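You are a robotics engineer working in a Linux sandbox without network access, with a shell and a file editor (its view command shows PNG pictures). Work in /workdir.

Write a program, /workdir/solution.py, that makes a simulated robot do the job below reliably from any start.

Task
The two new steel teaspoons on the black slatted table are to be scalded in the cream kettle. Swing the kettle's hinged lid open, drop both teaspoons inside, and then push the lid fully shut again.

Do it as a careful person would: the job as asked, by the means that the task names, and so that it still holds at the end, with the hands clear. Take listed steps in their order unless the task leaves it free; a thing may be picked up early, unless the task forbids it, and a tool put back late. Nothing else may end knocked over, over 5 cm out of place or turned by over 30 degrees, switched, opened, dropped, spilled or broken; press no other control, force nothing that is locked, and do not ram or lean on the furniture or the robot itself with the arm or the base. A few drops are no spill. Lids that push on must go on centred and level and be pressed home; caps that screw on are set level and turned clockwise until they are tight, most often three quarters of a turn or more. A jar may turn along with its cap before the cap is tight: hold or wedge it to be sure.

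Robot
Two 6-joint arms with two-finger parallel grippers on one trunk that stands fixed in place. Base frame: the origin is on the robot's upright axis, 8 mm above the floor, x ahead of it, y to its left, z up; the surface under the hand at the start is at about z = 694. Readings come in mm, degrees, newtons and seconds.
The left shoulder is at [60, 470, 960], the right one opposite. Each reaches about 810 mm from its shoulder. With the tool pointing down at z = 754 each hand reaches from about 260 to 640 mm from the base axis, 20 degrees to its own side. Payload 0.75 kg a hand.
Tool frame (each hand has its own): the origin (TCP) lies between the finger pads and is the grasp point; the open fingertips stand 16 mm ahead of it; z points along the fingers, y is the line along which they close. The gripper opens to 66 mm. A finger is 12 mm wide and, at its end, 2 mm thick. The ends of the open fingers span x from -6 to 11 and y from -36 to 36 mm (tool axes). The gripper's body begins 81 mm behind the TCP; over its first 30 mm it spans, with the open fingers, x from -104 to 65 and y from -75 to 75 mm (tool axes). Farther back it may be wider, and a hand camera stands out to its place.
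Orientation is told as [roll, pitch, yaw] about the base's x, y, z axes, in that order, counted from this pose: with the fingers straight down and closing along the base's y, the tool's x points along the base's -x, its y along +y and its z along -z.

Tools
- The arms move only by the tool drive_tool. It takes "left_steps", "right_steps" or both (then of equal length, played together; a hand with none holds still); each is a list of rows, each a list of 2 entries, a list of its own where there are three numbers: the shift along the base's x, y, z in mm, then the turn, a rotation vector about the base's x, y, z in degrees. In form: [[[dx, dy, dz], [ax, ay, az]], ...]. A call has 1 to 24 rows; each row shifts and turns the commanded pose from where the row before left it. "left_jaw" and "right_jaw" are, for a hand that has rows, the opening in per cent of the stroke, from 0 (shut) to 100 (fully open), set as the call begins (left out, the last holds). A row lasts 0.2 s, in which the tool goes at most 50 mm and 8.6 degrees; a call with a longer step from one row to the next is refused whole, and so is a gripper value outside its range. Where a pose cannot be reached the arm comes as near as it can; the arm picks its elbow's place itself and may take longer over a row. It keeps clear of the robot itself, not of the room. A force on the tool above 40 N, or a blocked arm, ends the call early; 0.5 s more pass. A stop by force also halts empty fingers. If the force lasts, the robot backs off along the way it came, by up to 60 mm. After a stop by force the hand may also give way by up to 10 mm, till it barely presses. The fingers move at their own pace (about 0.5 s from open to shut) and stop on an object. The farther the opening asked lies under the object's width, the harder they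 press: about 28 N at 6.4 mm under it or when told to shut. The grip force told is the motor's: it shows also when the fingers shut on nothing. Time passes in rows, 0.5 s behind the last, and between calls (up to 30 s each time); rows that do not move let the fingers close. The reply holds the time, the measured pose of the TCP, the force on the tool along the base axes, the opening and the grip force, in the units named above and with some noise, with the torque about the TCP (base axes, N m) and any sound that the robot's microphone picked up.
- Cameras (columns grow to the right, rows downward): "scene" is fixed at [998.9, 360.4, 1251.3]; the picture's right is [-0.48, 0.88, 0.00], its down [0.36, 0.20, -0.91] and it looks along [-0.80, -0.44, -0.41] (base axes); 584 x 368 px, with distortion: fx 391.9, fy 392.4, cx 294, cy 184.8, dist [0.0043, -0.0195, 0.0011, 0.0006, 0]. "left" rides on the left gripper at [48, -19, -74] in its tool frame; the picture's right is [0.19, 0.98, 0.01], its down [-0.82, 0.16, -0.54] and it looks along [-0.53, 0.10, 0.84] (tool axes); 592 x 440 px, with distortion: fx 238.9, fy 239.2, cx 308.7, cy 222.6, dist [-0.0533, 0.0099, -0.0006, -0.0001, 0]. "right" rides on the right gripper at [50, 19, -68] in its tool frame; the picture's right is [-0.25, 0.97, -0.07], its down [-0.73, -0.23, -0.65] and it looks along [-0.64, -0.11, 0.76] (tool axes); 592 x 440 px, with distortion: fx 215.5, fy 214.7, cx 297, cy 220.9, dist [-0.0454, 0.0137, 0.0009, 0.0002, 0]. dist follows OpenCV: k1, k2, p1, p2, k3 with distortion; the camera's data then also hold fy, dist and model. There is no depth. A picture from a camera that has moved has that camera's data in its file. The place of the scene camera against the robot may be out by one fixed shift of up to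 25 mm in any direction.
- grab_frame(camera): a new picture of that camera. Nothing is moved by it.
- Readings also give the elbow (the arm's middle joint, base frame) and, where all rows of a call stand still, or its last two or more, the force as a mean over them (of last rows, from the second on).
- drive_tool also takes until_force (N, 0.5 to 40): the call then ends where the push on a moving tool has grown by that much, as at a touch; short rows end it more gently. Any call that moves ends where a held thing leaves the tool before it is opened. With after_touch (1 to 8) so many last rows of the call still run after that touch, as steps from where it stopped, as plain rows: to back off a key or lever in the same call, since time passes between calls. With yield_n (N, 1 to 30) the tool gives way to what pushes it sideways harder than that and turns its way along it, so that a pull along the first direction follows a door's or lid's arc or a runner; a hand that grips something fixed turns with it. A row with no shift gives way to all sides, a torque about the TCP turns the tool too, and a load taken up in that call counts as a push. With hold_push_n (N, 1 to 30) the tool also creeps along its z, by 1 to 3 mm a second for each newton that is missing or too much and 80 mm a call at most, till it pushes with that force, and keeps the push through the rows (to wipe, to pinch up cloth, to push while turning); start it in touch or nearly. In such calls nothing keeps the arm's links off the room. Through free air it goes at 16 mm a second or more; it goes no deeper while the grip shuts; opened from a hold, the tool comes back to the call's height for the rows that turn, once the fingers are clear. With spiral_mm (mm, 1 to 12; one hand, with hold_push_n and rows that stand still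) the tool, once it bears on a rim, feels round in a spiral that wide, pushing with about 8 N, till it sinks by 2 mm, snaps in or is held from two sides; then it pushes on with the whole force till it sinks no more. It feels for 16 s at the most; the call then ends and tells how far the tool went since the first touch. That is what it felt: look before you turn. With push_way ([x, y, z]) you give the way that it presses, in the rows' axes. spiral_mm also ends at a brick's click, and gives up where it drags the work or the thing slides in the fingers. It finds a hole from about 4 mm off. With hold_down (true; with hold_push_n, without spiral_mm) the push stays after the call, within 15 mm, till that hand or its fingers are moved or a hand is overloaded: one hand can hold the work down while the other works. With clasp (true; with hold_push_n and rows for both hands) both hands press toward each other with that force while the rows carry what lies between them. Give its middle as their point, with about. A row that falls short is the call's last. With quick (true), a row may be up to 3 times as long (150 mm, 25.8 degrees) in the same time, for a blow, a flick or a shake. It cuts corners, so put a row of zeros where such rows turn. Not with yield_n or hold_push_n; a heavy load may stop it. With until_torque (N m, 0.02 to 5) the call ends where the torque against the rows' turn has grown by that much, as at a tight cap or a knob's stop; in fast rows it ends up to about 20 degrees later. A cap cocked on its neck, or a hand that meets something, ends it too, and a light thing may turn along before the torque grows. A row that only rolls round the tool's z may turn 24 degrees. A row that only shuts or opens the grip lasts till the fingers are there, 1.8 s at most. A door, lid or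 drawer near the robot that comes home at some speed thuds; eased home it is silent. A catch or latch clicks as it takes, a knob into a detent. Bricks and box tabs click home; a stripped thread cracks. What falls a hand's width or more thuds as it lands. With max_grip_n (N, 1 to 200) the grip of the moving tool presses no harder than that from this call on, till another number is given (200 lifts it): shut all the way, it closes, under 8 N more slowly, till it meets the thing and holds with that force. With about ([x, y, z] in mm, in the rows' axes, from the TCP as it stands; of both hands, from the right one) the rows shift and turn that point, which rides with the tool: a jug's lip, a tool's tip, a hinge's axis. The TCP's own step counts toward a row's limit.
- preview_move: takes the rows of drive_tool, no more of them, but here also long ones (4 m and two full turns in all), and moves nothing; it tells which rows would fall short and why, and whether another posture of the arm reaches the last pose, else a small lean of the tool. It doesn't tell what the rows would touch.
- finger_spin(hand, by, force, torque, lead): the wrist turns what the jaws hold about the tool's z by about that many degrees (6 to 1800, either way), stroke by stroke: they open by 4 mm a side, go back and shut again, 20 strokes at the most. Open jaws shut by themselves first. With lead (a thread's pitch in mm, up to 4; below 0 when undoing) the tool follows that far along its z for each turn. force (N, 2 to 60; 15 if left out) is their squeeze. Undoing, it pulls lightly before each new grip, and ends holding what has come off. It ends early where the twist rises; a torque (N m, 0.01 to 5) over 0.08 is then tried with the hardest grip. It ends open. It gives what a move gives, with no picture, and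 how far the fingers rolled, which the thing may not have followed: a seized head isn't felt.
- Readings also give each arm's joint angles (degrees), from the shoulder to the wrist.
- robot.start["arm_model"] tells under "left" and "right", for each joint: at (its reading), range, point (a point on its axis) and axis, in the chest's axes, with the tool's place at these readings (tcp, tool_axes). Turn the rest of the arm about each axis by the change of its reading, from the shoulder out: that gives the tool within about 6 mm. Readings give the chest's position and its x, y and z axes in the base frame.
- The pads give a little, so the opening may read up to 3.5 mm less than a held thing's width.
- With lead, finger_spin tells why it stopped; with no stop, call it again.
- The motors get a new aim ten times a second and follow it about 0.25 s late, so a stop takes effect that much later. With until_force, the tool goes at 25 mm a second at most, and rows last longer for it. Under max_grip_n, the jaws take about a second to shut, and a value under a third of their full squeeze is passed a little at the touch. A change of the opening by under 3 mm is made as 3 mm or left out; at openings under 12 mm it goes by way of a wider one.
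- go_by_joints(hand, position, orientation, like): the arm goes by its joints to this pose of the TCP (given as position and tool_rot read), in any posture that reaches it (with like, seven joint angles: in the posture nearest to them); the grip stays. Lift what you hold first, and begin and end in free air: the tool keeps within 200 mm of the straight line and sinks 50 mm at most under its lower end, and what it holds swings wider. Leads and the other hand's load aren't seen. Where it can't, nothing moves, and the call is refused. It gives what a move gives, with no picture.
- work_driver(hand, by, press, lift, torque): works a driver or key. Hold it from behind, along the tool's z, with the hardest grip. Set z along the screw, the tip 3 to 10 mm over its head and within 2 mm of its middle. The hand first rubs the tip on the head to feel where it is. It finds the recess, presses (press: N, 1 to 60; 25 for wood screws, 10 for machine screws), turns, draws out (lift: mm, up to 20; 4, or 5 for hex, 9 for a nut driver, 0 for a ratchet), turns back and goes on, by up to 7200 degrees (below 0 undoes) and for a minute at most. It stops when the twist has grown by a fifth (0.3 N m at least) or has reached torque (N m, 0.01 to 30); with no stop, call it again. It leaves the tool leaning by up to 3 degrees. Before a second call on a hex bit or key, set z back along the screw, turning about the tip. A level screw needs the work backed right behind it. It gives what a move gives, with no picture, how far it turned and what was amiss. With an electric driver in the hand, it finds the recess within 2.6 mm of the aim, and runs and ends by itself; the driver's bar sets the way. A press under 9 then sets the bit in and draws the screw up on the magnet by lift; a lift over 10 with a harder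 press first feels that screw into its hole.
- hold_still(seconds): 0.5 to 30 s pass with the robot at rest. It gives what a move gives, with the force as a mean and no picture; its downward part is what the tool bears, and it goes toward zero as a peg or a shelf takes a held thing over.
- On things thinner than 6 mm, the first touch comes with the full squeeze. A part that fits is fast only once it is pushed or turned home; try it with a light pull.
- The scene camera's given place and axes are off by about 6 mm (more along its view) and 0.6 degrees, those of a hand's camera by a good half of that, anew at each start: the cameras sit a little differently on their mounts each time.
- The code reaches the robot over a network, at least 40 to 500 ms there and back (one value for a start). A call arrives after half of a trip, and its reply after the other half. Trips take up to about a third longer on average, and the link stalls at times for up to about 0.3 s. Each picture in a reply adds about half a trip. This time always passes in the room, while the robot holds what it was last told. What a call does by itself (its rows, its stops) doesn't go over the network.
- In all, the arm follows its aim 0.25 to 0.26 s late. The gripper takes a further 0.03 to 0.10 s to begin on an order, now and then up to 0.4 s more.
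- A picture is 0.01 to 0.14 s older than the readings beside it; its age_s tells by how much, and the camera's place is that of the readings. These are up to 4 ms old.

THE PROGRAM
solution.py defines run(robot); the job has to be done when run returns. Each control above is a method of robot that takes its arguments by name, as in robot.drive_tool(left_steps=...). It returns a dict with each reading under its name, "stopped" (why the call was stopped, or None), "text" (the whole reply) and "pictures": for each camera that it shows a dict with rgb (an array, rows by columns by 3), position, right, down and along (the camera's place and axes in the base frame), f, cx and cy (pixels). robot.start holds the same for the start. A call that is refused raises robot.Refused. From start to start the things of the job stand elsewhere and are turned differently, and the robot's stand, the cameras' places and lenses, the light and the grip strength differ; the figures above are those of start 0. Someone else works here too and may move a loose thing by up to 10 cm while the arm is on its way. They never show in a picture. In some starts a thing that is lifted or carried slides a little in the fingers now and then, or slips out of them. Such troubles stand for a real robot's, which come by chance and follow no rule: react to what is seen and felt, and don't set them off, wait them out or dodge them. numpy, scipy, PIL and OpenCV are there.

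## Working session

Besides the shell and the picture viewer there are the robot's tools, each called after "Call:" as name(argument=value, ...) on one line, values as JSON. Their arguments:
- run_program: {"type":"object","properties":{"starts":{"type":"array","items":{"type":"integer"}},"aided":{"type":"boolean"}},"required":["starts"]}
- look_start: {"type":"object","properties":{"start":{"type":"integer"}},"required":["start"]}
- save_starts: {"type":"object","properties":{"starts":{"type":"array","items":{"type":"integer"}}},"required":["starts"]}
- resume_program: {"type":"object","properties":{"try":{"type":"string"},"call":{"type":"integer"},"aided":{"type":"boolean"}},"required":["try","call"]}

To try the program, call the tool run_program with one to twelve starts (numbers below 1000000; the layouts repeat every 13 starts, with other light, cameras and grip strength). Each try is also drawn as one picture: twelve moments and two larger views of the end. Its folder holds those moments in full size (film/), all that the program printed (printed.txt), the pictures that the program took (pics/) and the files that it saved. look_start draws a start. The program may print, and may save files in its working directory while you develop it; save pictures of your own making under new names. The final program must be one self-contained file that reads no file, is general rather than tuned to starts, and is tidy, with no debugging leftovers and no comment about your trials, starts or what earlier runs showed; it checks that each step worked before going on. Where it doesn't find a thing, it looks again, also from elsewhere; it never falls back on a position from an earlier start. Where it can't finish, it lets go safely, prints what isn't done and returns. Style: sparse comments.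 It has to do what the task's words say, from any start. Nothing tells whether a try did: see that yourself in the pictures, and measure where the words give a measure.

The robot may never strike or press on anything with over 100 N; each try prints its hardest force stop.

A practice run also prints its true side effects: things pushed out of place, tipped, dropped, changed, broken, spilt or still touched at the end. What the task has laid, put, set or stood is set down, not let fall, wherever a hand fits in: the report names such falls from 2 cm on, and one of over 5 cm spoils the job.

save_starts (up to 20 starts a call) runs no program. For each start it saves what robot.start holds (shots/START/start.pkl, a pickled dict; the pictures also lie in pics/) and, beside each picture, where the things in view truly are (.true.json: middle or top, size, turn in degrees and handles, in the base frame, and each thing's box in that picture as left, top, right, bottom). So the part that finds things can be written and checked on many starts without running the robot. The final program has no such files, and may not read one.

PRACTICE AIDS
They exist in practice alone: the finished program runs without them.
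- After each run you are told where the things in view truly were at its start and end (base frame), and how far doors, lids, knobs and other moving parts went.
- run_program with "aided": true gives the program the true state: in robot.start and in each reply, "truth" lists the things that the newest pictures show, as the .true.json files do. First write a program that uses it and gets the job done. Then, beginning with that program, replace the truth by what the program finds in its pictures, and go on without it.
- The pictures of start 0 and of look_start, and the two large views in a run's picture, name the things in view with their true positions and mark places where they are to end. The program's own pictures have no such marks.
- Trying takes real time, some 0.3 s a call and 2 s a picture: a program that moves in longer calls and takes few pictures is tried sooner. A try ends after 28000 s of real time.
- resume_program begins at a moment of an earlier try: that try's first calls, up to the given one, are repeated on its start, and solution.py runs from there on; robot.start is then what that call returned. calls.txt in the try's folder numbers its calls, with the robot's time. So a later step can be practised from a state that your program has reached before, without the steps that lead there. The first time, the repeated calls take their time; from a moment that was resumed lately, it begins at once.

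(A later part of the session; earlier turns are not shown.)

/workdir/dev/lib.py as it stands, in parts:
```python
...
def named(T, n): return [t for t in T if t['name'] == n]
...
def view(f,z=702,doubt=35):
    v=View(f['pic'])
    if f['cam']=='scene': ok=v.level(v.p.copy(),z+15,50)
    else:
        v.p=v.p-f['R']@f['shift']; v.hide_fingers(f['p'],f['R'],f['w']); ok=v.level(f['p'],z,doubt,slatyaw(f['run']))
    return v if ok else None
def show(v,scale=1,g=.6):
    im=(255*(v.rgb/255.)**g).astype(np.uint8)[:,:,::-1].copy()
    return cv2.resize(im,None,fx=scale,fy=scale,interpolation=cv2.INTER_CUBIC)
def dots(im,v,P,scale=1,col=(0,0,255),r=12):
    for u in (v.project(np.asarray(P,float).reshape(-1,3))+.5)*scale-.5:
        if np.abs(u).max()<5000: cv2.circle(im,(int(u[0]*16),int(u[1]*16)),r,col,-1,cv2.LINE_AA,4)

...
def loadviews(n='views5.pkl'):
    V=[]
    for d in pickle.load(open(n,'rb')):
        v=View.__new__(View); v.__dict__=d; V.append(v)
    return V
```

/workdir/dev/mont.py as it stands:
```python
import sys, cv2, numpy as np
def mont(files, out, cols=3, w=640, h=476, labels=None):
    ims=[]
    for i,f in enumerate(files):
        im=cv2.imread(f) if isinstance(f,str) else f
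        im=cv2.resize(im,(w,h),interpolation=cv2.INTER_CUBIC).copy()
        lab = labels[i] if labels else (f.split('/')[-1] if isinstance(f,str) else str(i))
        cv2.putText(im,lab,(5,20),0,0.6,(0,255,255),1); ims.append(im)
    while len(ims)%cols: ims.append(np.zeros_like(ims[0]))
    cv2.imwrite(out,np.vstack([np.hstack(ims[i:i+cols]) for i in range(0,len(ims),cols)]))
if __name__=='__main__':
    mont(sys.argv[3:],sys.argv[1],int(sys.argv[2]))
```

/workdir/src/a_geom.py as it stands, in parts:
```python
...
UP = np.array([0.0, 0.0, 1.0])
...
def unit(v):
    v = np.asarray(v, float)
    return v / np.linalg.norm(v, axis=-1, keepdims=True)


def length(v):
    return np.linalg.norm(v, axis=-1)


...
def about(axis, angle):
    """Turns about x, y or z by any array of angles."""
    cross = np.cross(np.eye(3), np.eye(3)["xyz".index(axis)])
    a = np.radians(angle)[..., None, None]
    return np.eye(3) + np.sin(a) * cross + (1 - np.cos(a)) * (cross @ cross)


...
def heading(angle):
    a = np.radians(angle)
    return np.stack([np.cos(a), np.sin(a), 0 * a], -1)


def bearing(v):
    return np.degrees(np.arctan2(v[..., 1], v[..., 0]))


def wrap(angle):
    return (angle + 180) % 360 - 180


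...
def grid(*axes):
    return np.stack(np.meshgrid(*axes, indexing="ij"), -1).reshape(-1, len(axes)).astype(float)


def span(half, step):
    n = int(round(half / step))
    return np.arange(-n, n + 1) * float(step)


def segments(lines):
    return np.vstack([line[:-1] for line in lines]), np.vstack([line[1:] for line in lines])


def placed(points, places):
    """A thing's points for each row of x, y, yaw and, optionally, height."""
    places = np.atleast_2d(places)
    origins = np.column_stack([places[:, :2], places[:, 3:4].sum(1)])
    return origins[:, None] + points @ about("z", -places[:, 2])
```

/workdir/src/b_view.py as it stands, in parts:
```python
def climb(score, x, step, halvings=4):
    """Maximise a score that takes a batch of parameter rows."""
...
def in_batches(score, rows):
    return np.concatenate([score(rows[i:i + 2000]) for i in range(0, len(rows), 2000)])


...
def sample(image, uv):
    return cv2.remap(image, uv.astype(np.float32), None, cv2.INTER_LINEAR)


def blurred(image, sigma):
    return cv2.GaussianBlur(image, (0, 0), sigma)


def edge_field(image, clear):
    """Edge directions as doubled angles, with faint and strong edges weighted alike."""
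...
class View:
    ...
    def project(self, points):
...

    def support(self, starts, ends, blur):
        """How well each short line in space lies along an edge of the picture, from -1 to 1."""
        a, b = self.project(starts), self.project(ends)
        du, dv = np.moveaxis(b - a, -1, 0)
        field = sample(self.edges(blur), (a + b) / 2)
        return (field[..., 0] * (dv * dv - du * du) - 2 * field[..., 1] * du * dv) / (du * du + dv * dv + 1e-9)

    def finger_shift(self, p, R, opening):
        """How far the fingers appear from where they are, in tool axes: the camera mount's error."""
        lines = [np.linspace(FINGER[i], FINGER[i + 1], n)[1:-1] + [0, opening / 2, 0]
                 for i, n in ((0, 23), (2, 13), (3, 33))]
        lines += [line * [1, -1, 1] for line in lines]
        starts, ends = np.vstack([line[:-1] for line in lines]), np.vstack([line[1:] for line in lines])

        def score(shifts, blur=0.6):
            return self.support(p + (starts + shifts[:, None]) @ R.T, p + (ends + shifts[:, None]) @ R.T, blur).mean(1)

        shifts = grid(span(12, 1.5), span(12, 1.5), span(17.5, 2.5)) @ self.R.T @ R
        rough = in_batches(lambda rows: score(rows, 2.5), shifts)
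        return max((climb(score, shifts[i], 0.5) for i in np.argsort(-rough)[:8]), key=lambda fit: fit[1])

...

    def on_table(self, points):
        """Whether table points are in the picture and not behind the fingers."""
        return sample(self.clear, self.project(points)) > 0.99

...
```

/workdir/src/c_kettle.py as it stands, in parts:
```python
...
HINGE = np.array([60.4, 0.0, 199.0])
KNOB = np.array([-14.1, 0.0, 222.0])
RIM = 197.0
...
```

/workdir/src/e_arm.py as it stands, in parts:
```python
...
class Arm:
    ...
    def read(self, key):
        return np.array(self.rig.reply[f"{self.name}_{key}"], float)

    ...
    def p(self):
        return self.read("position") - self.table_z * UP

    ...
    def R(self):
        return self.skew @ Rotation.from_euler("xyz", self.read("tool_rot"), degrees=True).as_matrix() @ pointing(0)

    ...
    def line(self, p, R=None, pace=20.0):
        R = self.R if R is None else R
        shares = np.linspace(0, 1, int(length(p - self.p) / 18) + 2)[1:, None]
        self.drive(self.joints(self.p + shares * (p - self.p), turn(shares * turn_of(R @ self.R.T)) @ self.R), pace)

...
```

View /workdir/dev/m1.png

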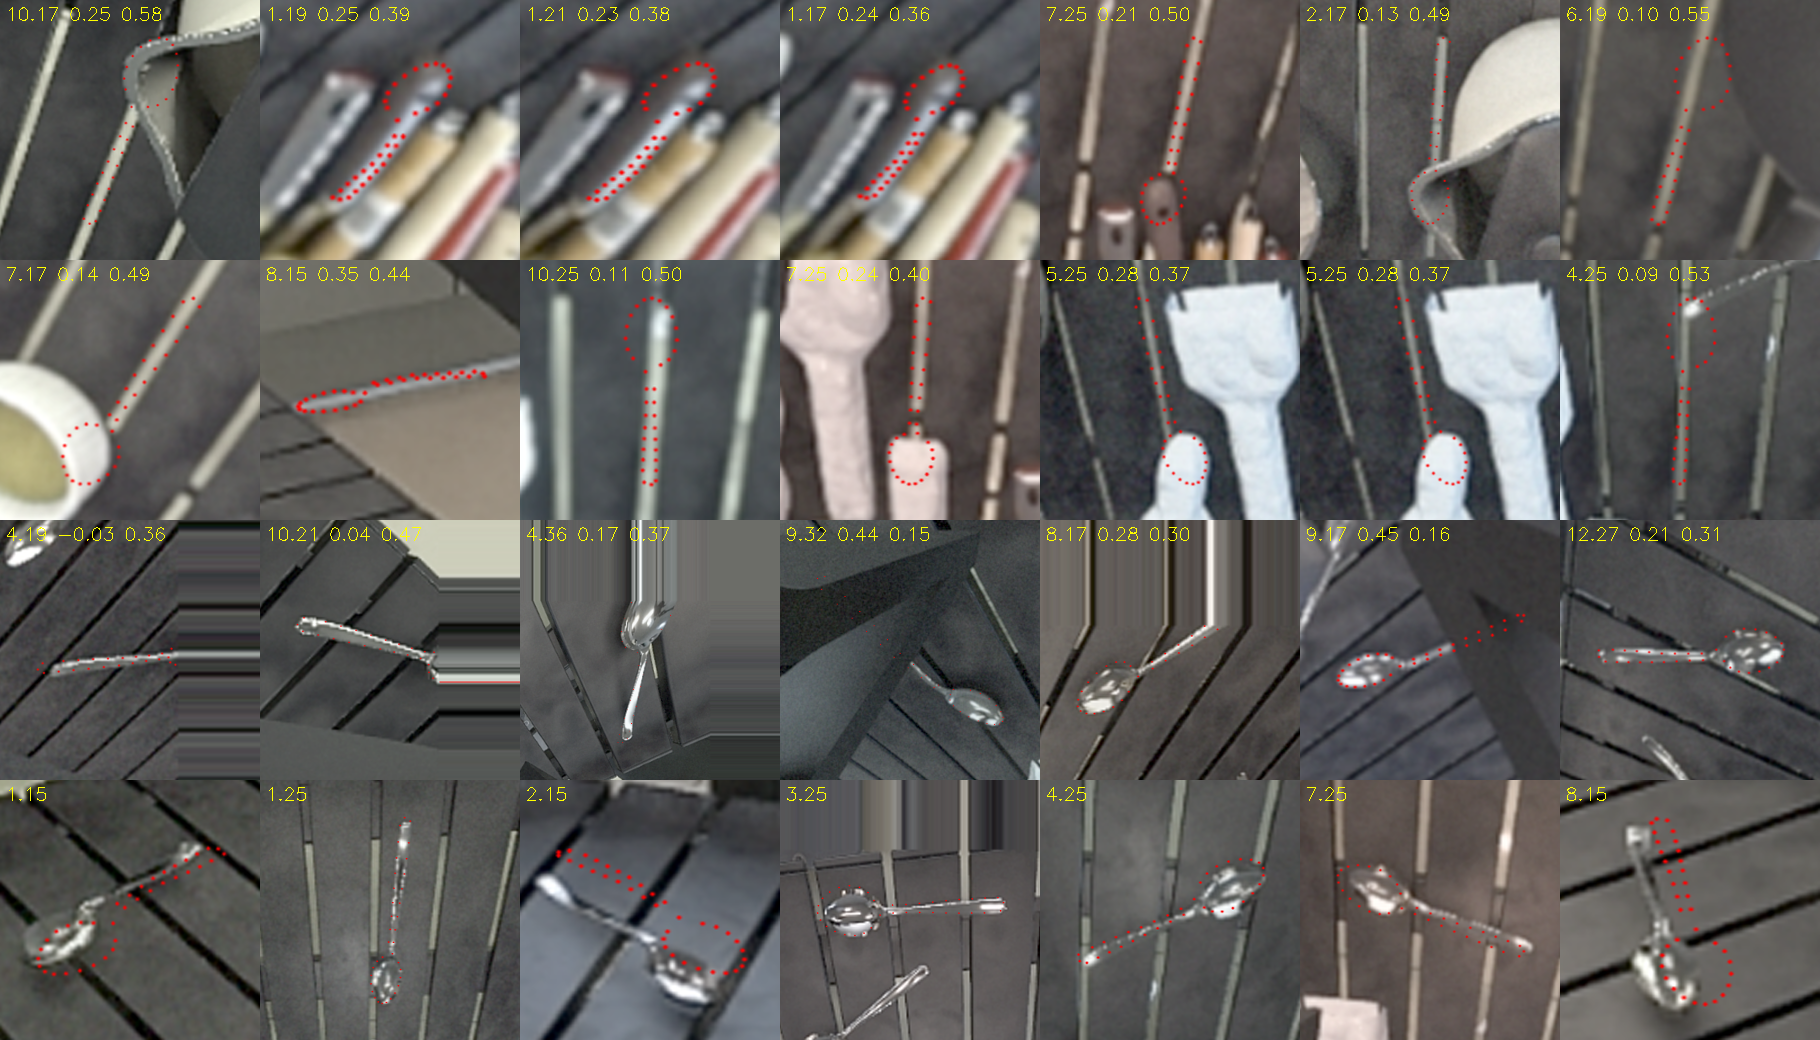

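```bash
cd /workdir && cat > src/d_spoon.py <<'E'


# A teaspoon, in its own axes: x from its middle toward the bowl. Its place is x, y and yaw.

SPOON_HALF = 70.0
# Half width and height above the table along the handle.
SPOON_HANDLE = np.array([[-68, -55, -35, -15, 5, 15, 25], [4.4, 4.4, 4, 3, 2.3, 2.3, 3.2], [2.6, 4.7, 8.2, 12, 13, 13.5, 10]])


def spoon_outline():
    """The bowl's rim and the handle's two edges, all anticlockwise."""
    oval = heading(np.linspace(-160, 160, 36))
    bowl = oval * [22.3, 14.6, 0] * (1 - oval[:, :1] * [0, 0.15, 0]) + [48.8, 0, 8.4]
    x = np.linspace(24, -69, 22)
    edge = np.stack([x, *(np.interp(x, SPOON_HANDLE[0], row) for row in SPOON_HANDLE[1:])], 1)
    return bowl, edge, edge[::-1] * [1, -1, 1]


def spoon_evidence(view, places, blur):
    """For five parts of the bowl and six of the handle: is there an edge, with something bright inside it?"""
    starts, ends = segments(spoon_outline())
    outward = unit(np.cross(ends - starts, UP))
    inside, outside = placed(starts - np.where(starts[:, :1] > 26, 5, 2) * outward, places), placed(starts + 6 * outward, places)
    gleam = np.clip(sample(view.log, view.project(inside)) - sample(view.log, view.project(outside)), -0.15, 0.3)
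    evidence = view.support(placed(starts, places), placed(ends, places), blur) + gleam * view.sees(outside)
    return evidence.reshape(-1, 11, 7).mean(2)


def spoon_candidates(view, middle, reach, count):
    cell = 2.0
    xs, ys = middle[0] + span(reach[0] + 80, cell), middle[1] + span(reach[1] + 80, cell)
    table = grid(xs, ys, [8]).reshape(len(xs), len(ys), 3)
    clear = cv2.erode(view.sees(table).astype(np.float32), np.ones((5, 5)))
    if not clear.any():
        return []
    flat = sample(view.log, view.project(table))
    ground = cv2.medianBlur((flat * 45).astype(np.uint8), 41) / np.float32(45)
    layers = blurred(np.dstack([edge_field(flat, clear), clear * np.clip(3 * (flat - ground), 0, 1)]), 0.8)

    def match(outline, yaw):
        corners = np.round(16 * ((outline @ about("z", -yaw))[:, 1::-1] / cell + 40)).astype(np.int32)
        shape = cv2.fillPoly(np.zeros((81, 81), np.uint8), [corners], 255, cv2.LINE_AA, 4) / np.float32(255)
        pattern = np.dstack([edge_field(shape, np.ones_like(shape)), shape - blurred(shape, 4)])
        return cv2.matchTemplate(layers, pattern / (pattern ** 2).sum(), cv2.TM_CCORR)

    bowl, *handle = spoon_outline()
    yaws = np.arange(-180, 180, 5.0)
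    scores = np.array([np.maximum(match(bowl, yaw), 0) * np.clip(match(np.vstack(handle), yaw), 0, 0.4) for yaw in yaws])
    best = scores.max(0)
    i, j = np.nonzero((best == cv2.dilate(best, np.ones((15, 15)))) & (best > 0.01))
    places = np.stack([xs[i + 40], ys[j + 40], yaws[scores[:, i, j].argmax(0)]], 1)
    return places[np.argsort(-best[i, j])[:count]]
E
sed -i 's/def on_table(self, points):/def sees(self, points):/; s/"""Whether table points are in the picture/"""Whether points are in the picture/' src/b_view.py
cd dev && cat > t17.py <<'E'
from lib import *
import time
V=loadviews(); rows=[]; miss=[]
t0=time.time()
for v in V:
    T=np.array([[*t['centre'][:2],t['yaw']] for t in named(v.truth,'teaspoon')]).reshape(-1,3); got=set()
    for r,c in enumerate(spoon_candidates(v,[430,30],[210,430],8)):
        c,s=climb(lambda P:spoon_evidence(v,P,1.0).mean(1),c,2.0)
        e=spoon_evidence(v,c[None],.6)[0]
        ok=[i for i,t in enumerate(T) if length(t[:2]-c[:2])<45 and abs(wrap(t[2]-c[2]))<12]
        if set(ok)&got: continue
        got|=set(ok)
        near=any(length(t[:2]-c[:2])<110 for t in T)
        rows.append((v.name,v.cam,r,bool(ok),near,c,e,v.sees(placed(np.vstack(spoon_outline()),c)).mean()))
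    for i,t in enumerate(T):
        if i not in got and v.sees(placed(np.vstack(spoon_outline()),t)).all(): miss.append((v.name,v.cam,t))
    v.fields.clear()
print(time.time()-t0); print(miss); pickle.dump(rows,open('sp.pkl','wb'))
print([r[:3] for r in rows if r[3] and r[2]>3])
E
cat > t19.py <<'E'
from lib import *
rows=pickle.load(open('sp.pkl','rb'))
def f(E): return np.c_[E[:,:5].mean(1),np.sort(E[:,:5],1)[:,:2].mean(1),E[:,:5].min(1),E[:,5:].mean(1),np.sort(E,1)[:,:3].mean(1),np.sort(E,1)[:,:5].mean(1),E.mean(1)]
for cam in (['scene'],['left','right']):
  for ok in (True,False):
    E=np.array([r[6] for r in rows if r[3]==ok and r[1] in cam and (r[7]>.98 if ok else not r[4])])
    print(cam,ok,len(E)); print(np.percentile(f(E),[0,2,10,50] if ok else [100,99.5,98,50],axis=0))
E
python t17.py; python t19.py
```

```text
242.68452835083008
[('1.25', 'left', array([365., 280.,  -1.])), ('2.15', 'scene', array([417., -25.,  49.])), ('8.15', 'scene', array([431., 274.,  73.])), ('12.25', 'left', array([353., 176.,  26.]))]
[('1.15', 'scene', 5), ('3.25', 'left', 6), ('4.25', 'left', 5), ('4.27', 'left', 5), ('4.30', 'left', 7), ('4.38', 'left', 5), ('7.19', 'right', 7), ('7.27', 'left', 5), ('8.25', 'left', 4), ('9.30', 'left', 6), ('10.19', 'right', 7), ('10.27', 'left', 6), ('12.15', 'scene', 5)]
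['scene'] True 22
[[ 0.25 -0.02 -0.12  0.25  0.05  0.16  0.36]
 [ 0.27  0.02 -0.09  0.28  0.07  0.17  0.4 ]
 [ 0.35  0.09 -0.02  0.5   0.11  0.23  0.46]
 [ 0.43  0.24  0.17  0.62  0.25  0.33  0.53]]
['scene'] False 67
[[0.59 0.45 0.33 0.58 0.38 0.46 0.59]
 [0.58 0.43 0.32 0.58 0.34 0.41 0.56]
 [0.54 0.36 0.29 0.57 0.26 0.31 0.51]
 [0.32 0.07 0.01 0.37 0.03 0.08 0.35]]
['left', 'right'] True 98
[[0.38 0.22 0.13 0.35 0.08 0.26 0.49]
 [0.43 0.25 0.19 0.49 0.26 0.36 0.53]
 [0.49 0.37 0.31 0.59 0.34 0.42 0.58]
 [0.67 0.53 0.49 0.74 0.53 0.59 0.72]]
['left', 'right'] False 570
[[0.78 0.56 0.52 0.94 0.31 0.46 0.73]
 [0.63 0.51 0.44 0.91 0.28 0.34 0.61]
 [0.56 0.37 0.32 0.85 0.22 0.3  0.58]
 [0.33 0.08 0.01 0.37 0.03 0.1  0.36]]
```

```bash
cd /workdir && python - <<'E'
s=open('src/d_spoon.py').read()
s=s[:s.index('def spoon_evidence')]+'''def spoon_score(view, places, blur):
    """Is there an edge with something bright inside it all round the outline? The weakest stretches count most."""
    starts, ends = segments(spoon_outline())
    outward = unit(np.cross(ends - starts, UP))
    inside = view.project(placed(starts - np.where(starts[:, :1] > 26, 5, 2) * outward, places))
    outside = view.project(placed(starts + 6 * outward, places))
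    gleam = np.clip(sample(view.log, inside) - sample(view.log, outside), -0.15, 0.3) * sample(view.clear, outside)
    evidence = view.support(placed(starts, places), placed(ends, places), blur) + gleam
    return np.average(np.sort(evidence.reshape(-1, 11, 7).mean(2)), 1, 0.8 ** np.arange(11))


def bright_ovals(view, middle, reach, count):
    """Spots on the table that could be a spoon's bowl."""
    cell = 2.0
    xs, ys = middle[0] + span(reach[0] + 32, cell), middle[1] + span(reach[1] + 32, cell)
    table = grid(xs, ys, BOWL[2:]).reshape(len(xs), len(ys), 3)
    clear = cv2.erode(view.sees(table).astype(np.float32), np.ones((5, 5)))
    if not clear.any():
        return []
    flat = sample(view.log, view.project(table))
    ground = cv2.medianBlur((flat * 45).astype(np.uint8), 41) / np.float32(45)
    layers = blurred(np.dstack([edge_field(flat, clear), clear * np.clip(3 * (flat - ground), 0, 1)]), 0.8)
    best = 0
    for yaw in range(0, 360, 24):
        rim = ((spoon_outline()[0] - BOWL) @ about("z", yaw))[:, :2] / cell + 16
        shape = cv2.fillPoly(np.zeros((33, 33), np.uint8), [(16 * rim).astype(np.int32)], 255, cv2.LINE_AA, 4) / np.float32(255)
        pattern = np.dstack([edge_field(shape, np.ones_like(shape)), shape - blurred(shape, 3)])
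        best = np.maximum(best, cv2.matchTemplate(layers, pattern, cv2.TM_CCORR))
    peaks = (best == cv2.dilate(best, np.ones((9, 9)))) & (best > 1)
    return table[16:-16, 16:-16][peaks][np.argsort(-best[peaks])[:count]]


def find_spoons(view, middle, reach):
    """Scores and places of what looks like a teaspoon, best first."""
    yaws, rough = np.arange(-180, 180, 2.0), []
    for spot in bright_ovals(view, middle, reach, 50):
        places = np.column_stack([(spot - BOWL[0] * heading(yaws))[:, :2], yaws])
        scores = spoon_score(view, places, 1.5)
        rough += [(scores[i], places[i]) for i in np.flatnonzero((scores > np.roll(scores, 1)) & (scores > np.roll(scores, -1)))]
    fits, found = [], []
    for _, place in best_first(rough)[:12]:
        place, _ = climb(lambda rows: spoon_score(view, rows, 1.5), place, 2.0, 2)
        fits.append(climb(lambda rows: spoon_score(view, rows, 0.6), place, 1.0, 3)[::-1])
    for score, place in best_first(fits):
        if all(length(placed(BOWL, place) - placed(BOWL, other)).min() > 20 for _, other in found):
            found.append((score, place))
    return found
'''
s=s.replace('+ [48.8, 0, 8.4]','+ BOWL').replace('SPOON_HALF = 70.0\n','SPOON_HALF = 70.0\nBOWL = np.array([48.8, 0.0, 8.4])\n')
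open('src/d_spoon.py','w').write(s)
s=open('src/a_geom.py').read()
s=s.replace('origins[:, None] + points @','origins[:, None] + np.atleast_2d(points) @')
s+='''def best_first(scored):
    return sorted(scored, key=lambda item: -item[0])


'''
open('src/a_geom.py','w').write(s)
E
cd dev && cat > t17.py <<'E'
from lib import *
import time
V=loadviews(); rows=[]; miss=[]
t0=time.time()
for v in V:
    T=np.array([[*t['centre'][:2],t['yaw']] for t in named(v.truth,'teaspoon')]).reshape(-1,3); got=set()
    for r,(s,c) in enumerate(find_spoons(v,[430,30],[230,450])):
        ok=[i for i,t in enumerate(T) if length(t[:2]-c[:2])<45 and abs(wrap(t[2]-c[2]))<12]
        got|=set(ok)
        rows.append((v.name,v.cam,r,bool(ok),False,c,s,v.sees(placed(np.vstack(spoon_outline()),c)).mean(),length(v.p-[*c[:2],0])))
    for i,t in enumerate(T):
        if i not in got and v.sees(placed(np.vstack(spoon_outline()),t)).all(): miss.append((v.name,v.cam,t))
    v.fields.clear()
print(time.time()-t0); print(miss); pickle.dump(rows,open('sp.pkl','wb'))
print([r[:3] for r in rows if r[3] and r[2]>1])
for lo,hi in ((0,300),(300,560),(560,2000)):
    print(lo,hi,np.sort([r[6] for r in rows if r[3] and r[7]>.98 and lo<r[8]<hi])[:14],np.sort([r[6] for r in rows if not r[3] and lo<r[8]<hi])[::-1][:10])
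E
python t17.py
```

```text
55.85943579673767
[('1.15', 'scene', array([359.,  71., -68.])), ('2.15', 'scene', array([417., -25.,  49.])), ('2.15', 'scene', array([413., 162., -50.])), ('4.38', 'left', array([452., 241., 119.])), ('7.15', 'scene', array([ 419.,  200., -106.])), ('8.15', 'scene', array([431., 274.,  73.])), ('8.25', 'left', array([431., 274.,  73.])), ('9.15', 'scene', array([399.,   3.,  18.]))]
[('1.25', 'left', 3), ('3.15', 'scene', 2), ('4.15', 'scene', 2), ('4.36', 'left', 2), ('7.19', 'right', 5), ('7.21', 'right', 3), ('7.25', 'left', 4), ('12.25', 'left', 6)]
0 300 [0.46 0.49 0.49 0.5  0.51 0.51 0.52 0.53 0.54 0.56 0.58 0.59 0.6  0.61] [0.42 0.36 0.36 0.34 0.33 0.31 0.31 0.3  0.3  0.3 ]
300 560 [0.29 0.34 0.34 0.4  0.42 0.43 0.44 0.44 0.45 0.45 0.47 0.48 0.51 0.53] [0.53 0.47 0.46 0.45 0.43 0.42 0.41 0.41 0.41 0.4 ]
560 2000 [0.33 0.35 0.36 0.36 0.38 0.38 0.38 0.38 0.44 0.45 0.45 0.45 0.45 0.47] [0.55 0.54 0.53 0.51 0.51 0.51 0.48 0.45 0.45 0.45]
```

```bash
cd /workdir/dev && cat > t18.py <<'E'
from lib import *
V={v.name:v for v in loadviews()}; rows=pickle.load(open('sp.pkl','rb'))
def crop(v,c,mark=True):
    im=show(v,3); P=placed(np.vstack(spoon_outline()),c)[0]
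    if mark: dots(im,v,P[::2],3)
    u=v.project(P)*3; m=(u.min(0)+u.max(0))/2; w=int(max(np.ptp(u,axis=0).max()*1.4,150)); return cv2.getRectSubPix(im,(min(w,1500),)*2,tuple(m))
F=sorted([r for r in rows if not r[3]],key=lambda r:-r[6])[:21]
T=sorted([r for r in rows if r[3] and r[7]>.98 and r[1]!='scene'],key=lambda r:r[6])[:12]
M=[('4.38',[452., 241., 119.]), ('8.25',[431., 274.,  73.])]
mont([crop(V[r[0]],r[5]) for r in F+T]+[crop(V[n],np.array(c)) for n,c in M],'m1.png',7,240,240,[r[0]+' %.2f %d %d'%(r[6],*r[5][:2]) for r in F+T]+[n for n,c in M])
E
python t18.py
```

```text
(no output)
```

View /workdir/dev/m1.png

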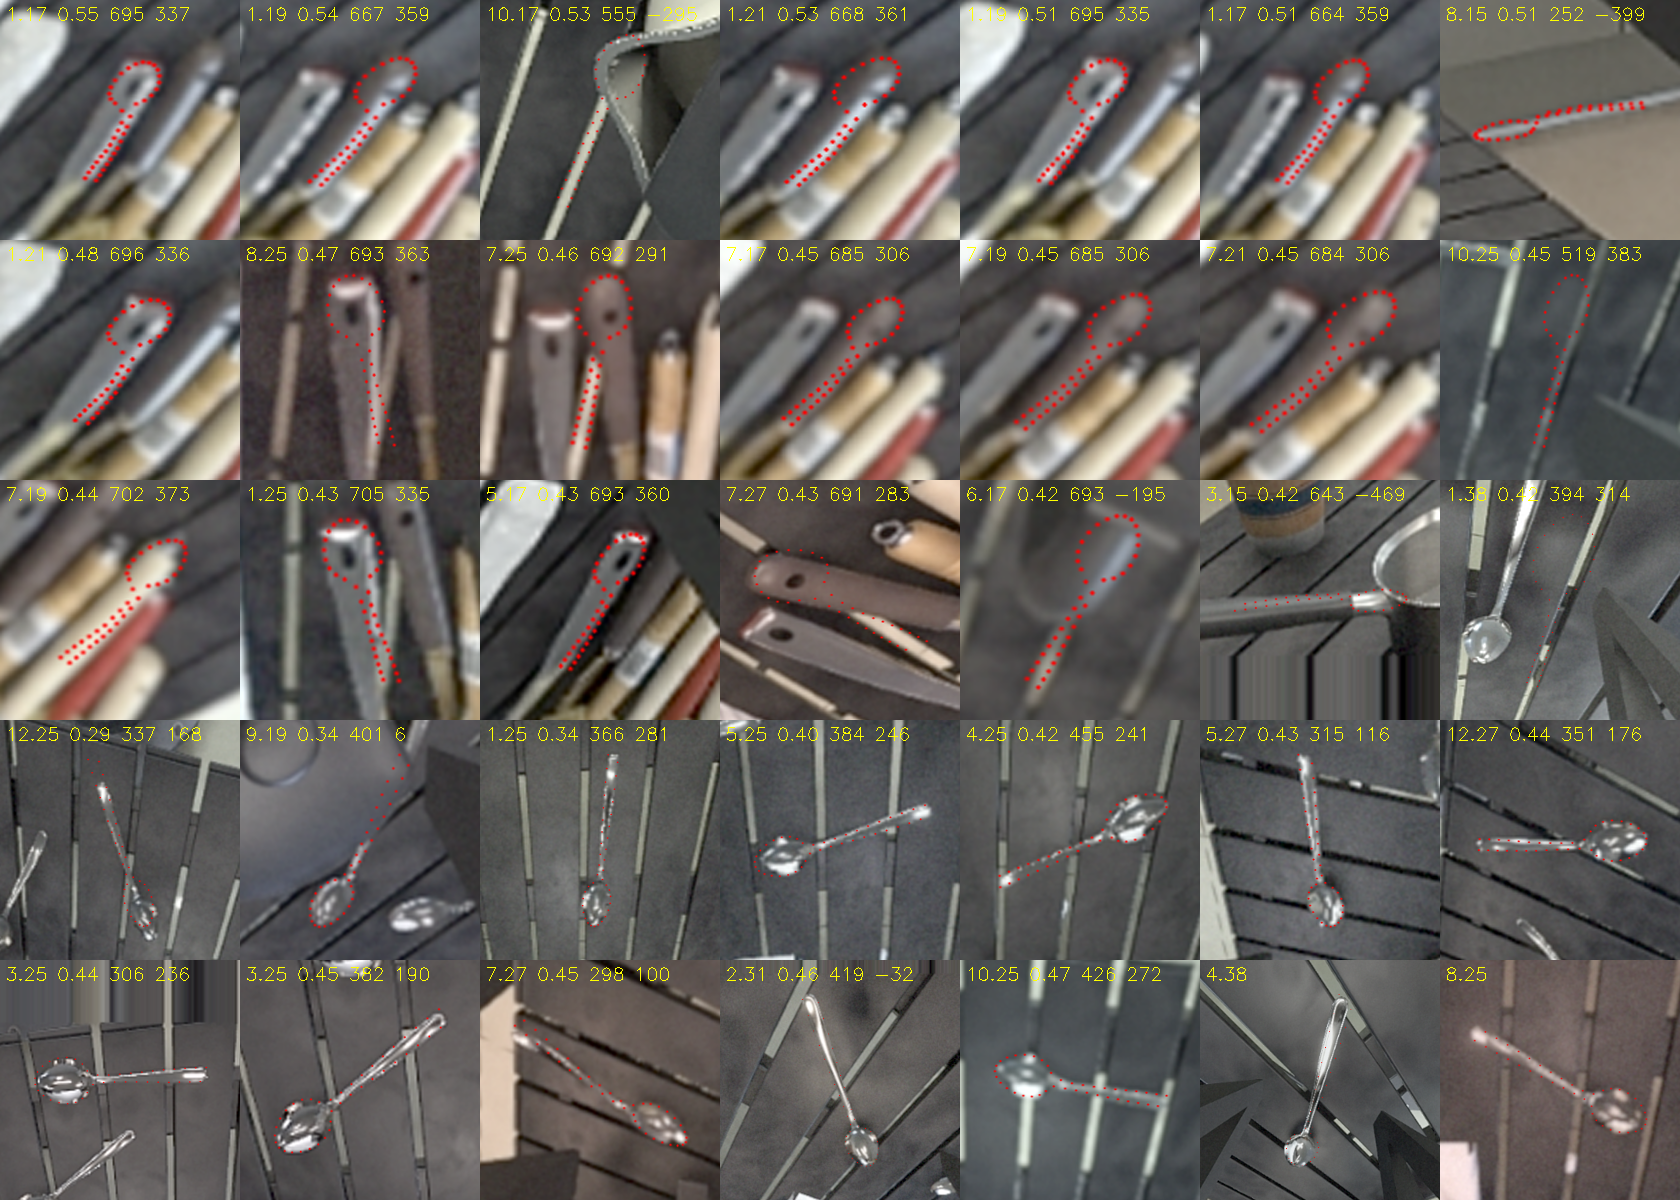

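```bash
cd /workdir && python - <<'E'
s=open('src/d_spoon.py').read()
s=s[:s.index('def find_spoons')]+'''def find_spoons(view, middle, reach):
    """Scores and places of what looks like a teaspoon, best first."""
    yaws, rough = np.arange(-180, 180, 2.0), []
    for spot in bright_ovals(view, middle, reach, 60):
        places = np.column_stack([(spot - BOWL[0] * heading(yaws))[:, :2], yaws])
        scores = spoon_score(view, places, view.blur_for(2.0, spot))
        peaks = (scores > np.roll(scores, 1)) & (scores > np.roll(scores, -1))
        rough += best_first(zip(scores[peaks], places[peaks]))[:3]
    fits, found = [], []
    for _, place in best_first(rough)[:36]:
        blur = view.blur_for(2.0, [*place[:2], 0])
        place, _ = climb(lambda rows: spoon_score(view, rows, blur), place, 2.0, 2)
        fits.append(climb(lambda rows: spoon_score(view, rows, 0.6), place, 1.0, 3)[::-1])
    for score, place in best_first(fits):
        if all(length(placed(BOWL, place) - placed(BOWL, other)).min() > 25 for _, other in found):
            found.append((score, place))
    return found
'''
open('src/d_spoon.py','w').write(s)
s=open('src/b_view.py').read()
s=s.replace('''    def support(''','''    def blur_for(self, size, point):
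        """The blur in pixels that spans size mm at that point."""
        return float(np.clip(np.round(2 * size * self.K[0, 0] / max((point - self.p) @ self.R[:, 2], 50)) / 2, 1, 6))

    def support(''')
s=s.replace('''starts, ends = np.vstack([line[:-1] for line in lines]), np.vstack([line[1:] for line in lines])''','starts, ends = segments(lines)')
open('src/b_view.py','w').write(s)
s=open('src/c_kettle.py').read()
s+='''

def top_outline(lid):
    """The spout, the hinge and the lid with its knob at that angle, and the mouth where the lid is off it."""
    def ring(radius, angles, middle):
        return heading(angles) * np.reshape(radius, (-1, 1)) + middle

    a = np.linspace(-38, 38, 25)
    outer, inner = np.exp(-(a / 14.6) ** 2), np.exp(-(a / 16.7) ** 2)
    fixed = [ring(57.3 + 26.4 * outer, 180 + a, np.outer(199 - 5.4 * outer, UP)), ring(56.9 + 19.7 * inner, 180 + a, RIM * UP),
             np.linspace([58.1, -13, 198], [58.1, 13, 198], 6)]
    if lid > 20:
        fixed.append(ring(57.3, np.linspace(-138, 138, 50), RIM * UP))
    moving = [ring(58.4, np.linspace(-138, 138, 50), [-1.4, 0, 199.8]), ring(10.3, np.linspace(0, 360, 25), KNOB + 2 * UP),
              np.linspace([-44.3, -33, 200.4], [-44.3, 33, 200.4], 14)]
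    return segments(fixed + [(line - HINGE) @ about("y", -lid) + HINGE for line in moving])


def body_support(view, places, blur):
    to_camera = view.p[:2] - places[:, :2]
    slope = (58.5 - 78.8) / 180
    half = np.degrees(np.arccos(np.clip((78.8 + slope * view.p[2]) / length(to_camera).mean(), -1, 0.99)))
    arc = heading(np.linspace(-half, half, 18))
    foot, top = 78.8 * arc + 17.3 * UP, 58.5 * arc + RIM * UP
    facing = np.column_stack([places[:, :2], bearing(to_camera), places[:, 3]])
    lines = segments([foot, top, np.linspace(foot[0], top[0], 15), np.linspace(foot[-1], top[-1], 15)])
    return view.support(*(placed(points, facing) for points in lines), blur) * min(1, half / 70) ** 2


def handle_support(view, places, blur):
    lines = segments([np.linspace([66, 0, 178.7], [102, 0, 178.7], 8), np.linspace([120.6, 0, 150], [124.5, 0, 75], 9)])
    starts, ends = (placed(points, places) for points in lines)
    sight = view.p - starts
    beside = 9.6 * unit(np.cross(ends - starts, sight))
    to_axis = places[:, None, :2] - starts[..., :2]
    share = np.clip((to_axis * sight[..., :2]).sum(-1) / length(sight[..., :2]) ** 2, 0, 1)[..., None]
    hidden = (length(share * sight[..., :2] - to_axis) < 65) & ((starts + 0.5 * share * sight)[..., 2] < RIM)
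    return np.hstack([np.where(hidden, 0.1, view.support(starts + side, ends + side, blur)) for side in (beside, -beside)])


def kettle_score(view, places, lid, blur):
    top = view.support(*(placed(points, places) for points in top_outline(lid)), blur)
    return np.hstack([top, body_support(view, places, blur), handle_support(view, places, blur)]).sum(1) / 230


def find_kettle(view, middle, reach, yaws, lid):
    """The score and the x, y, yaw and height of the best fit of the kettle's outline."""
    blur = view.blur_for(3.0, [*middle[:2], RIM])
    places = grid(middle[0] + span(reach[0], 4), middle[1] + span(reach[1], 4), [0], [0])
    rim = segments([57.5 * heading(np.linspace(0, 360, 61)) + 199 * UP])
    roundness = in_batches(lambda rows: body_support(view, rows, blur).sum(1)
                           + view.support(*(placed(points, rows) for points in rim), blur).sum(1), places)
    places = (places[np.argsort(-roundness)[:80], None] + grid([0], [0], yaws, [0])).reshape(-1, 4)
    places = places[np.argsort(-in_batches(lambda rows: kettle_score(view, rows, lid, blur), places))]
    fits = []
    while len(places) and len(fits) < 6:
        fit = places[0], 0
        for stage, step in ((blur, 2.0), (0.6, 1.0)):
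            fit = climb(lambda rows: kettle_score(view, rows, lid, stage) - (rows[:, 3] / 70) ** 2, fit[0], step, 3)
        fits.append(fit[::-1])
        places = places[np.maximum(length(places[:, :2] - places[0, :2]), np.abs(wrap(places[:, 2] - places[0, 2]))) > 12]
    return best_first(fits)[0]
'''
open('src/c_kettle.py','w').write(s)
E
cd dev && sed -i 's/\[430,30\],\[230,450\]/[420,30],[200,450]/' t17.py && cat > t20.py <<'E'
from lib import *
import time
V=loadviews(); t0=time.time()
for v in V:
    if v.k is None or (v.cam!='scene' and v.p[2]<290): continue
    s,k=find_kettle(v,[470,-110],[200,300],np.arange(-180,180,6),0) if v.cam=='scene' else find_kettle(v,v.k,[110,110],np.arange(-180,180,6),0)
    e=k-[*v.k,0]; e[2]=wrap(e[2]); print(v.name,v.cam,'%.2f'%s,e,'%.2f'%kettle_score(v,k[None],82,.6)[0],'  <<<' if abs(e[2])>6 or length(e[:2])>25 else ''); v.fields.clear()
print(time.time()-t0)
E
(python t17.py > o17.txt &); python t20.py; sleep 45; cat o17.txt
```

```text
1.15 scene 0.32 [-11.25  -7.5    0.54  -0.5 ] 0.26 
1.17 right 0.37 [-4.25 -4.25  0.29 -0.5 ] 0.29 
1.19 right 0.29 [-2.5  -5.   -0.46 -1.5 ] 0.17 
1.21 right 0.21 [-2.25 -5.25 -0.21 -0.75] 0.12 
1.25 left 0.10 [ 2.5   1.25 -6.71 -0.75] 0.10   <<<
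1.27 left 0.29 [-1.    0.   -1.71 -2.25] 0.28 
2.15 scene 0.34 [29.5  -0.5   0.15  1.5 ] 0.24   <<<
2.17 right 0.34 [-3.   -3.    1.65  0.25] 0.26 
2.19 right 0.32 [-2.25 -3.5   0.9  -1.  ] 0.21 
2.21 right 0.26 [-1.75 -4.    0.9  -0.5 ] 0.16 
2.25 left 0.03 [ -47.75   79.5  -110.85    0.25] 0.03   <<<
2.27 left 0.33 [-1.   2.  19.9 -1.5] 0.31   <<<
3.15 scene 0.38 [5.25 1.75 1.4  4.5 ] 0.31 
3.17 right 0.30 [-1.   1.  -0.6 -1. ] 0.26 
3.19 right 0.24 [-0.5   0.5   3.15  1.5 ] 0.18 
3.21 right 0.19 [ 2.75 -0.5   0.9  -0.5 ] 0.11 
3.25 left 0.13 [-107.5    94.75   71.15   -2.5 ] 0.11   <<<
3.27 left 0.31 [0.5  8.5  2.15 0.25] 0.26 
4.15 scene 0.34 [ 6.25 -3.75 -1.23  3.25] 0.25 
4.17 right 0.35 [ 2.75 -2.25  0.77 -2.  ] 0.29 
4.19 right 0.32 [ 2.   -2.    0.52 -1.  ] 0.20 
4.21 right 0.25 [ 1.   -1.    0.77 -1.  ] 0.16 
4.25 left 0.05 [  4.5    0.   154.52   0.25] 0.05   <<<
4.27 left 0.38 [-2.75  5.   -0.48  1.75] 0.36 
5.15 scene 0.32 [ 6.   -2.75  0.    1.  ] 0.27 
5.17 right 0.31 [-2.5   5.25  2.75  0.75] 0.23 
5.19 right 0.26 [ 0.75  4.75  1.   -2.5 ] 0.18 
5.21 right 0.22 [0.25 2.5  0.5  0.5 ] 0.13 
5.25 left 0.10 [-65.   115.75 113.5   -0.75] 0.07   <<<
5.27 left 0.29 [-2.5  10.25  0.    1.75] 0.24 
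6.15 scene 0.30 [ 9.25 -3.   -0.41  3.25] 0.24 
6.17 right 0.42 [-3.5  -2.   -0.16  1.75] 0.31 
6.19 right 0.34 [-3.5  -3.25 -0.41  2.  ] 0.26 
6.21 right 0.25 [-3.25 -3.25 -0.66 -1.  ] 0.17 
6.25 left 0.08 [ -1.5    6.5  -79.35  -0.25] 0.08   <<<
6.27 left 0.32 [-5.25  5.5   0.9  -1.75] 0.30 
7.15 scene 0.34 [  6.5  -14.75   2.89   2.75] 0.27 
7.17 right 0.39 [2.5  4.   2.89 1.25] 0.31 
7.19 right 0.36 [ 2.75  4.75  1.64 -2.  ] 0.28 
7.21 right 0.28 [ 2.5   4.5   1.89 -2.  ] 0.18 
7.25 left 0.10 [-44.25 120.5  137.64   2.75] 0.09   <<<
7.27 left 0.27 [ 4.25  2.   -3.86 -0.75] 0.25 
8.15 scene 0.29 [14.    9.    0.11  2.  ] 0.24 
8.17 right 0.35 [-0.5   7.25  2.11  3.25] 0.30 
8.19 right 0.27 [-0.5   7.   -1.14  1.  ] 0.17 
8.21 right 0.22 [0.   8.   2.86 1.  ] 0.14 
8.25 left 0.11 [126.75 104.25 118.36  -1.  ] 0.10   <<<
8.27 left 0.28 [-7.5   2.25  1.36  0.5 ] 0.25 
9.15 scene 0.25 [-6.25  5.75 -1.22  1.  ] 0.21 
9.17 right 0.37 [-3.25  1.5  -0.72  0.25] 0.28 
9.19 right 0.33 [-3.5   2.75 -0.72 -1.  ] 0.23 
9.21 right 0.23 [-3.5   3.   -0.72 -1.  ] 0.14 
9.25 left 0.05 [ -3.25  -0.5  -30.47  -0.75] 0.05   <<<
9.27 left 0.30 [-5.75 -0.5  -1.47 -1.25] 0.26 
10.15 scene 0.32 [ 2.25  1.5  -1.52  3.25] 0.26 
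10.17 right 0.32 [-1.5  -4.5   1.23 -0.25] 0.28 
10.19 right 0.31 [-1.25 -3.5   0.73 -1.25] 0.23 
10.21 right 0.24 [-1.   -3.25  0.48 -0.25] 0.16 
10.25 left 0.05 [  4.25 -12.   169.48  -0.5 ] 0.05   <<<
10.27 left 0.50 [-2.5   6.75 -0.77  1.  ] 0.51 
11.15 scene 0.31 [-2.    4.25 -0.68 -2.  ] 0.29 
11.17 right 0.35 [ 3.   -1.75  3.07  3.  ] 0.31 
11.19 right 0.30 [ 3.75 -1.   -0.93 -0.25] 0.21 
11.21 right 0.33 [-4.    0.25 -1.25  2.25] 0.27 
11.25 left 0.04 [  5.5    7.   128.    -0.25] 0.04   <<<
11.27 left 0.31 [  0.    4.  -10.   -2.5] 0.27   <<<
12.15 scene 0.38 [-0.25  3.5   3.18  2.25] 0.31 
12.17 right 0.31 [-1.75  3.5  -0.57 -1.25] 0.26 
12.19 right 0.32 [-1.    2.75  2.18 -1.5 ] 0.24 
12.21 right 0.28 [-1.25  3.   -0.32 -1.  ] 0.17 
12.25 left 0.08 [ 1.75  5.25 48.43 -0.5 ] 0.08   <<<
12.27 left 0.32 [0.5  9.25 3.68 0.  ] 0.27 
31.94304895401001
73.1791033744812
[('1.15', 'scene', array([359.,  71., -68.])), ('2.15', 'scene', array([417., -25.,  49.])), ('8.15', 'scene', array([431., 274.,  73.]))]
[('1.25', 'left', 2), ('2.15', 'scene', 3), ('3.15', 'scene', 2), ('3.15', 'scene', 15), ('3.30', 'left', 10), ('4.15', 'scene', 2), ('4.19', 'right', 14), ('4.36', 'left', 2), ('7.15', 'scene', 2), ('7.19', 'right', 2), ('7.19', 'right', 8), ('7.25', 'left', 2), ('9.15', 'scene', 6), ('9.17', 'right', 11), ('9.19', 'right', 2), ('12.25', 'left', 7), ('12.25', 'left', 14)]
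0 300 [0.4  0.43 0.46 0.48 0.49 0.49 0.49 0.51 0.51 0.53 0.54 0.56 0.58 0.59] [0.42 0.36 0.36 0.34 0.33 0.32 0.31 0.3  0.3  0.3 ]
300 560 [0.25 0.29 0.33 0.34 0.34 0.4  0.42 0.43 0.44 0.44 0.45 0.45 0.47 0.48] [0.53 0.45 0.42 0.41 0.41 0.41 0.4  0.4  0.39 0.39]
560 2000 [0.2  0.26 0.3  0.33 0.34 0.35 0.36 0.37 0.37 0.38 0.38 0.38 0.44 0.45] [0.53 0.51 0.51 0.42 0.41 0.4  0.4  0.4  0.39 0.39]
```

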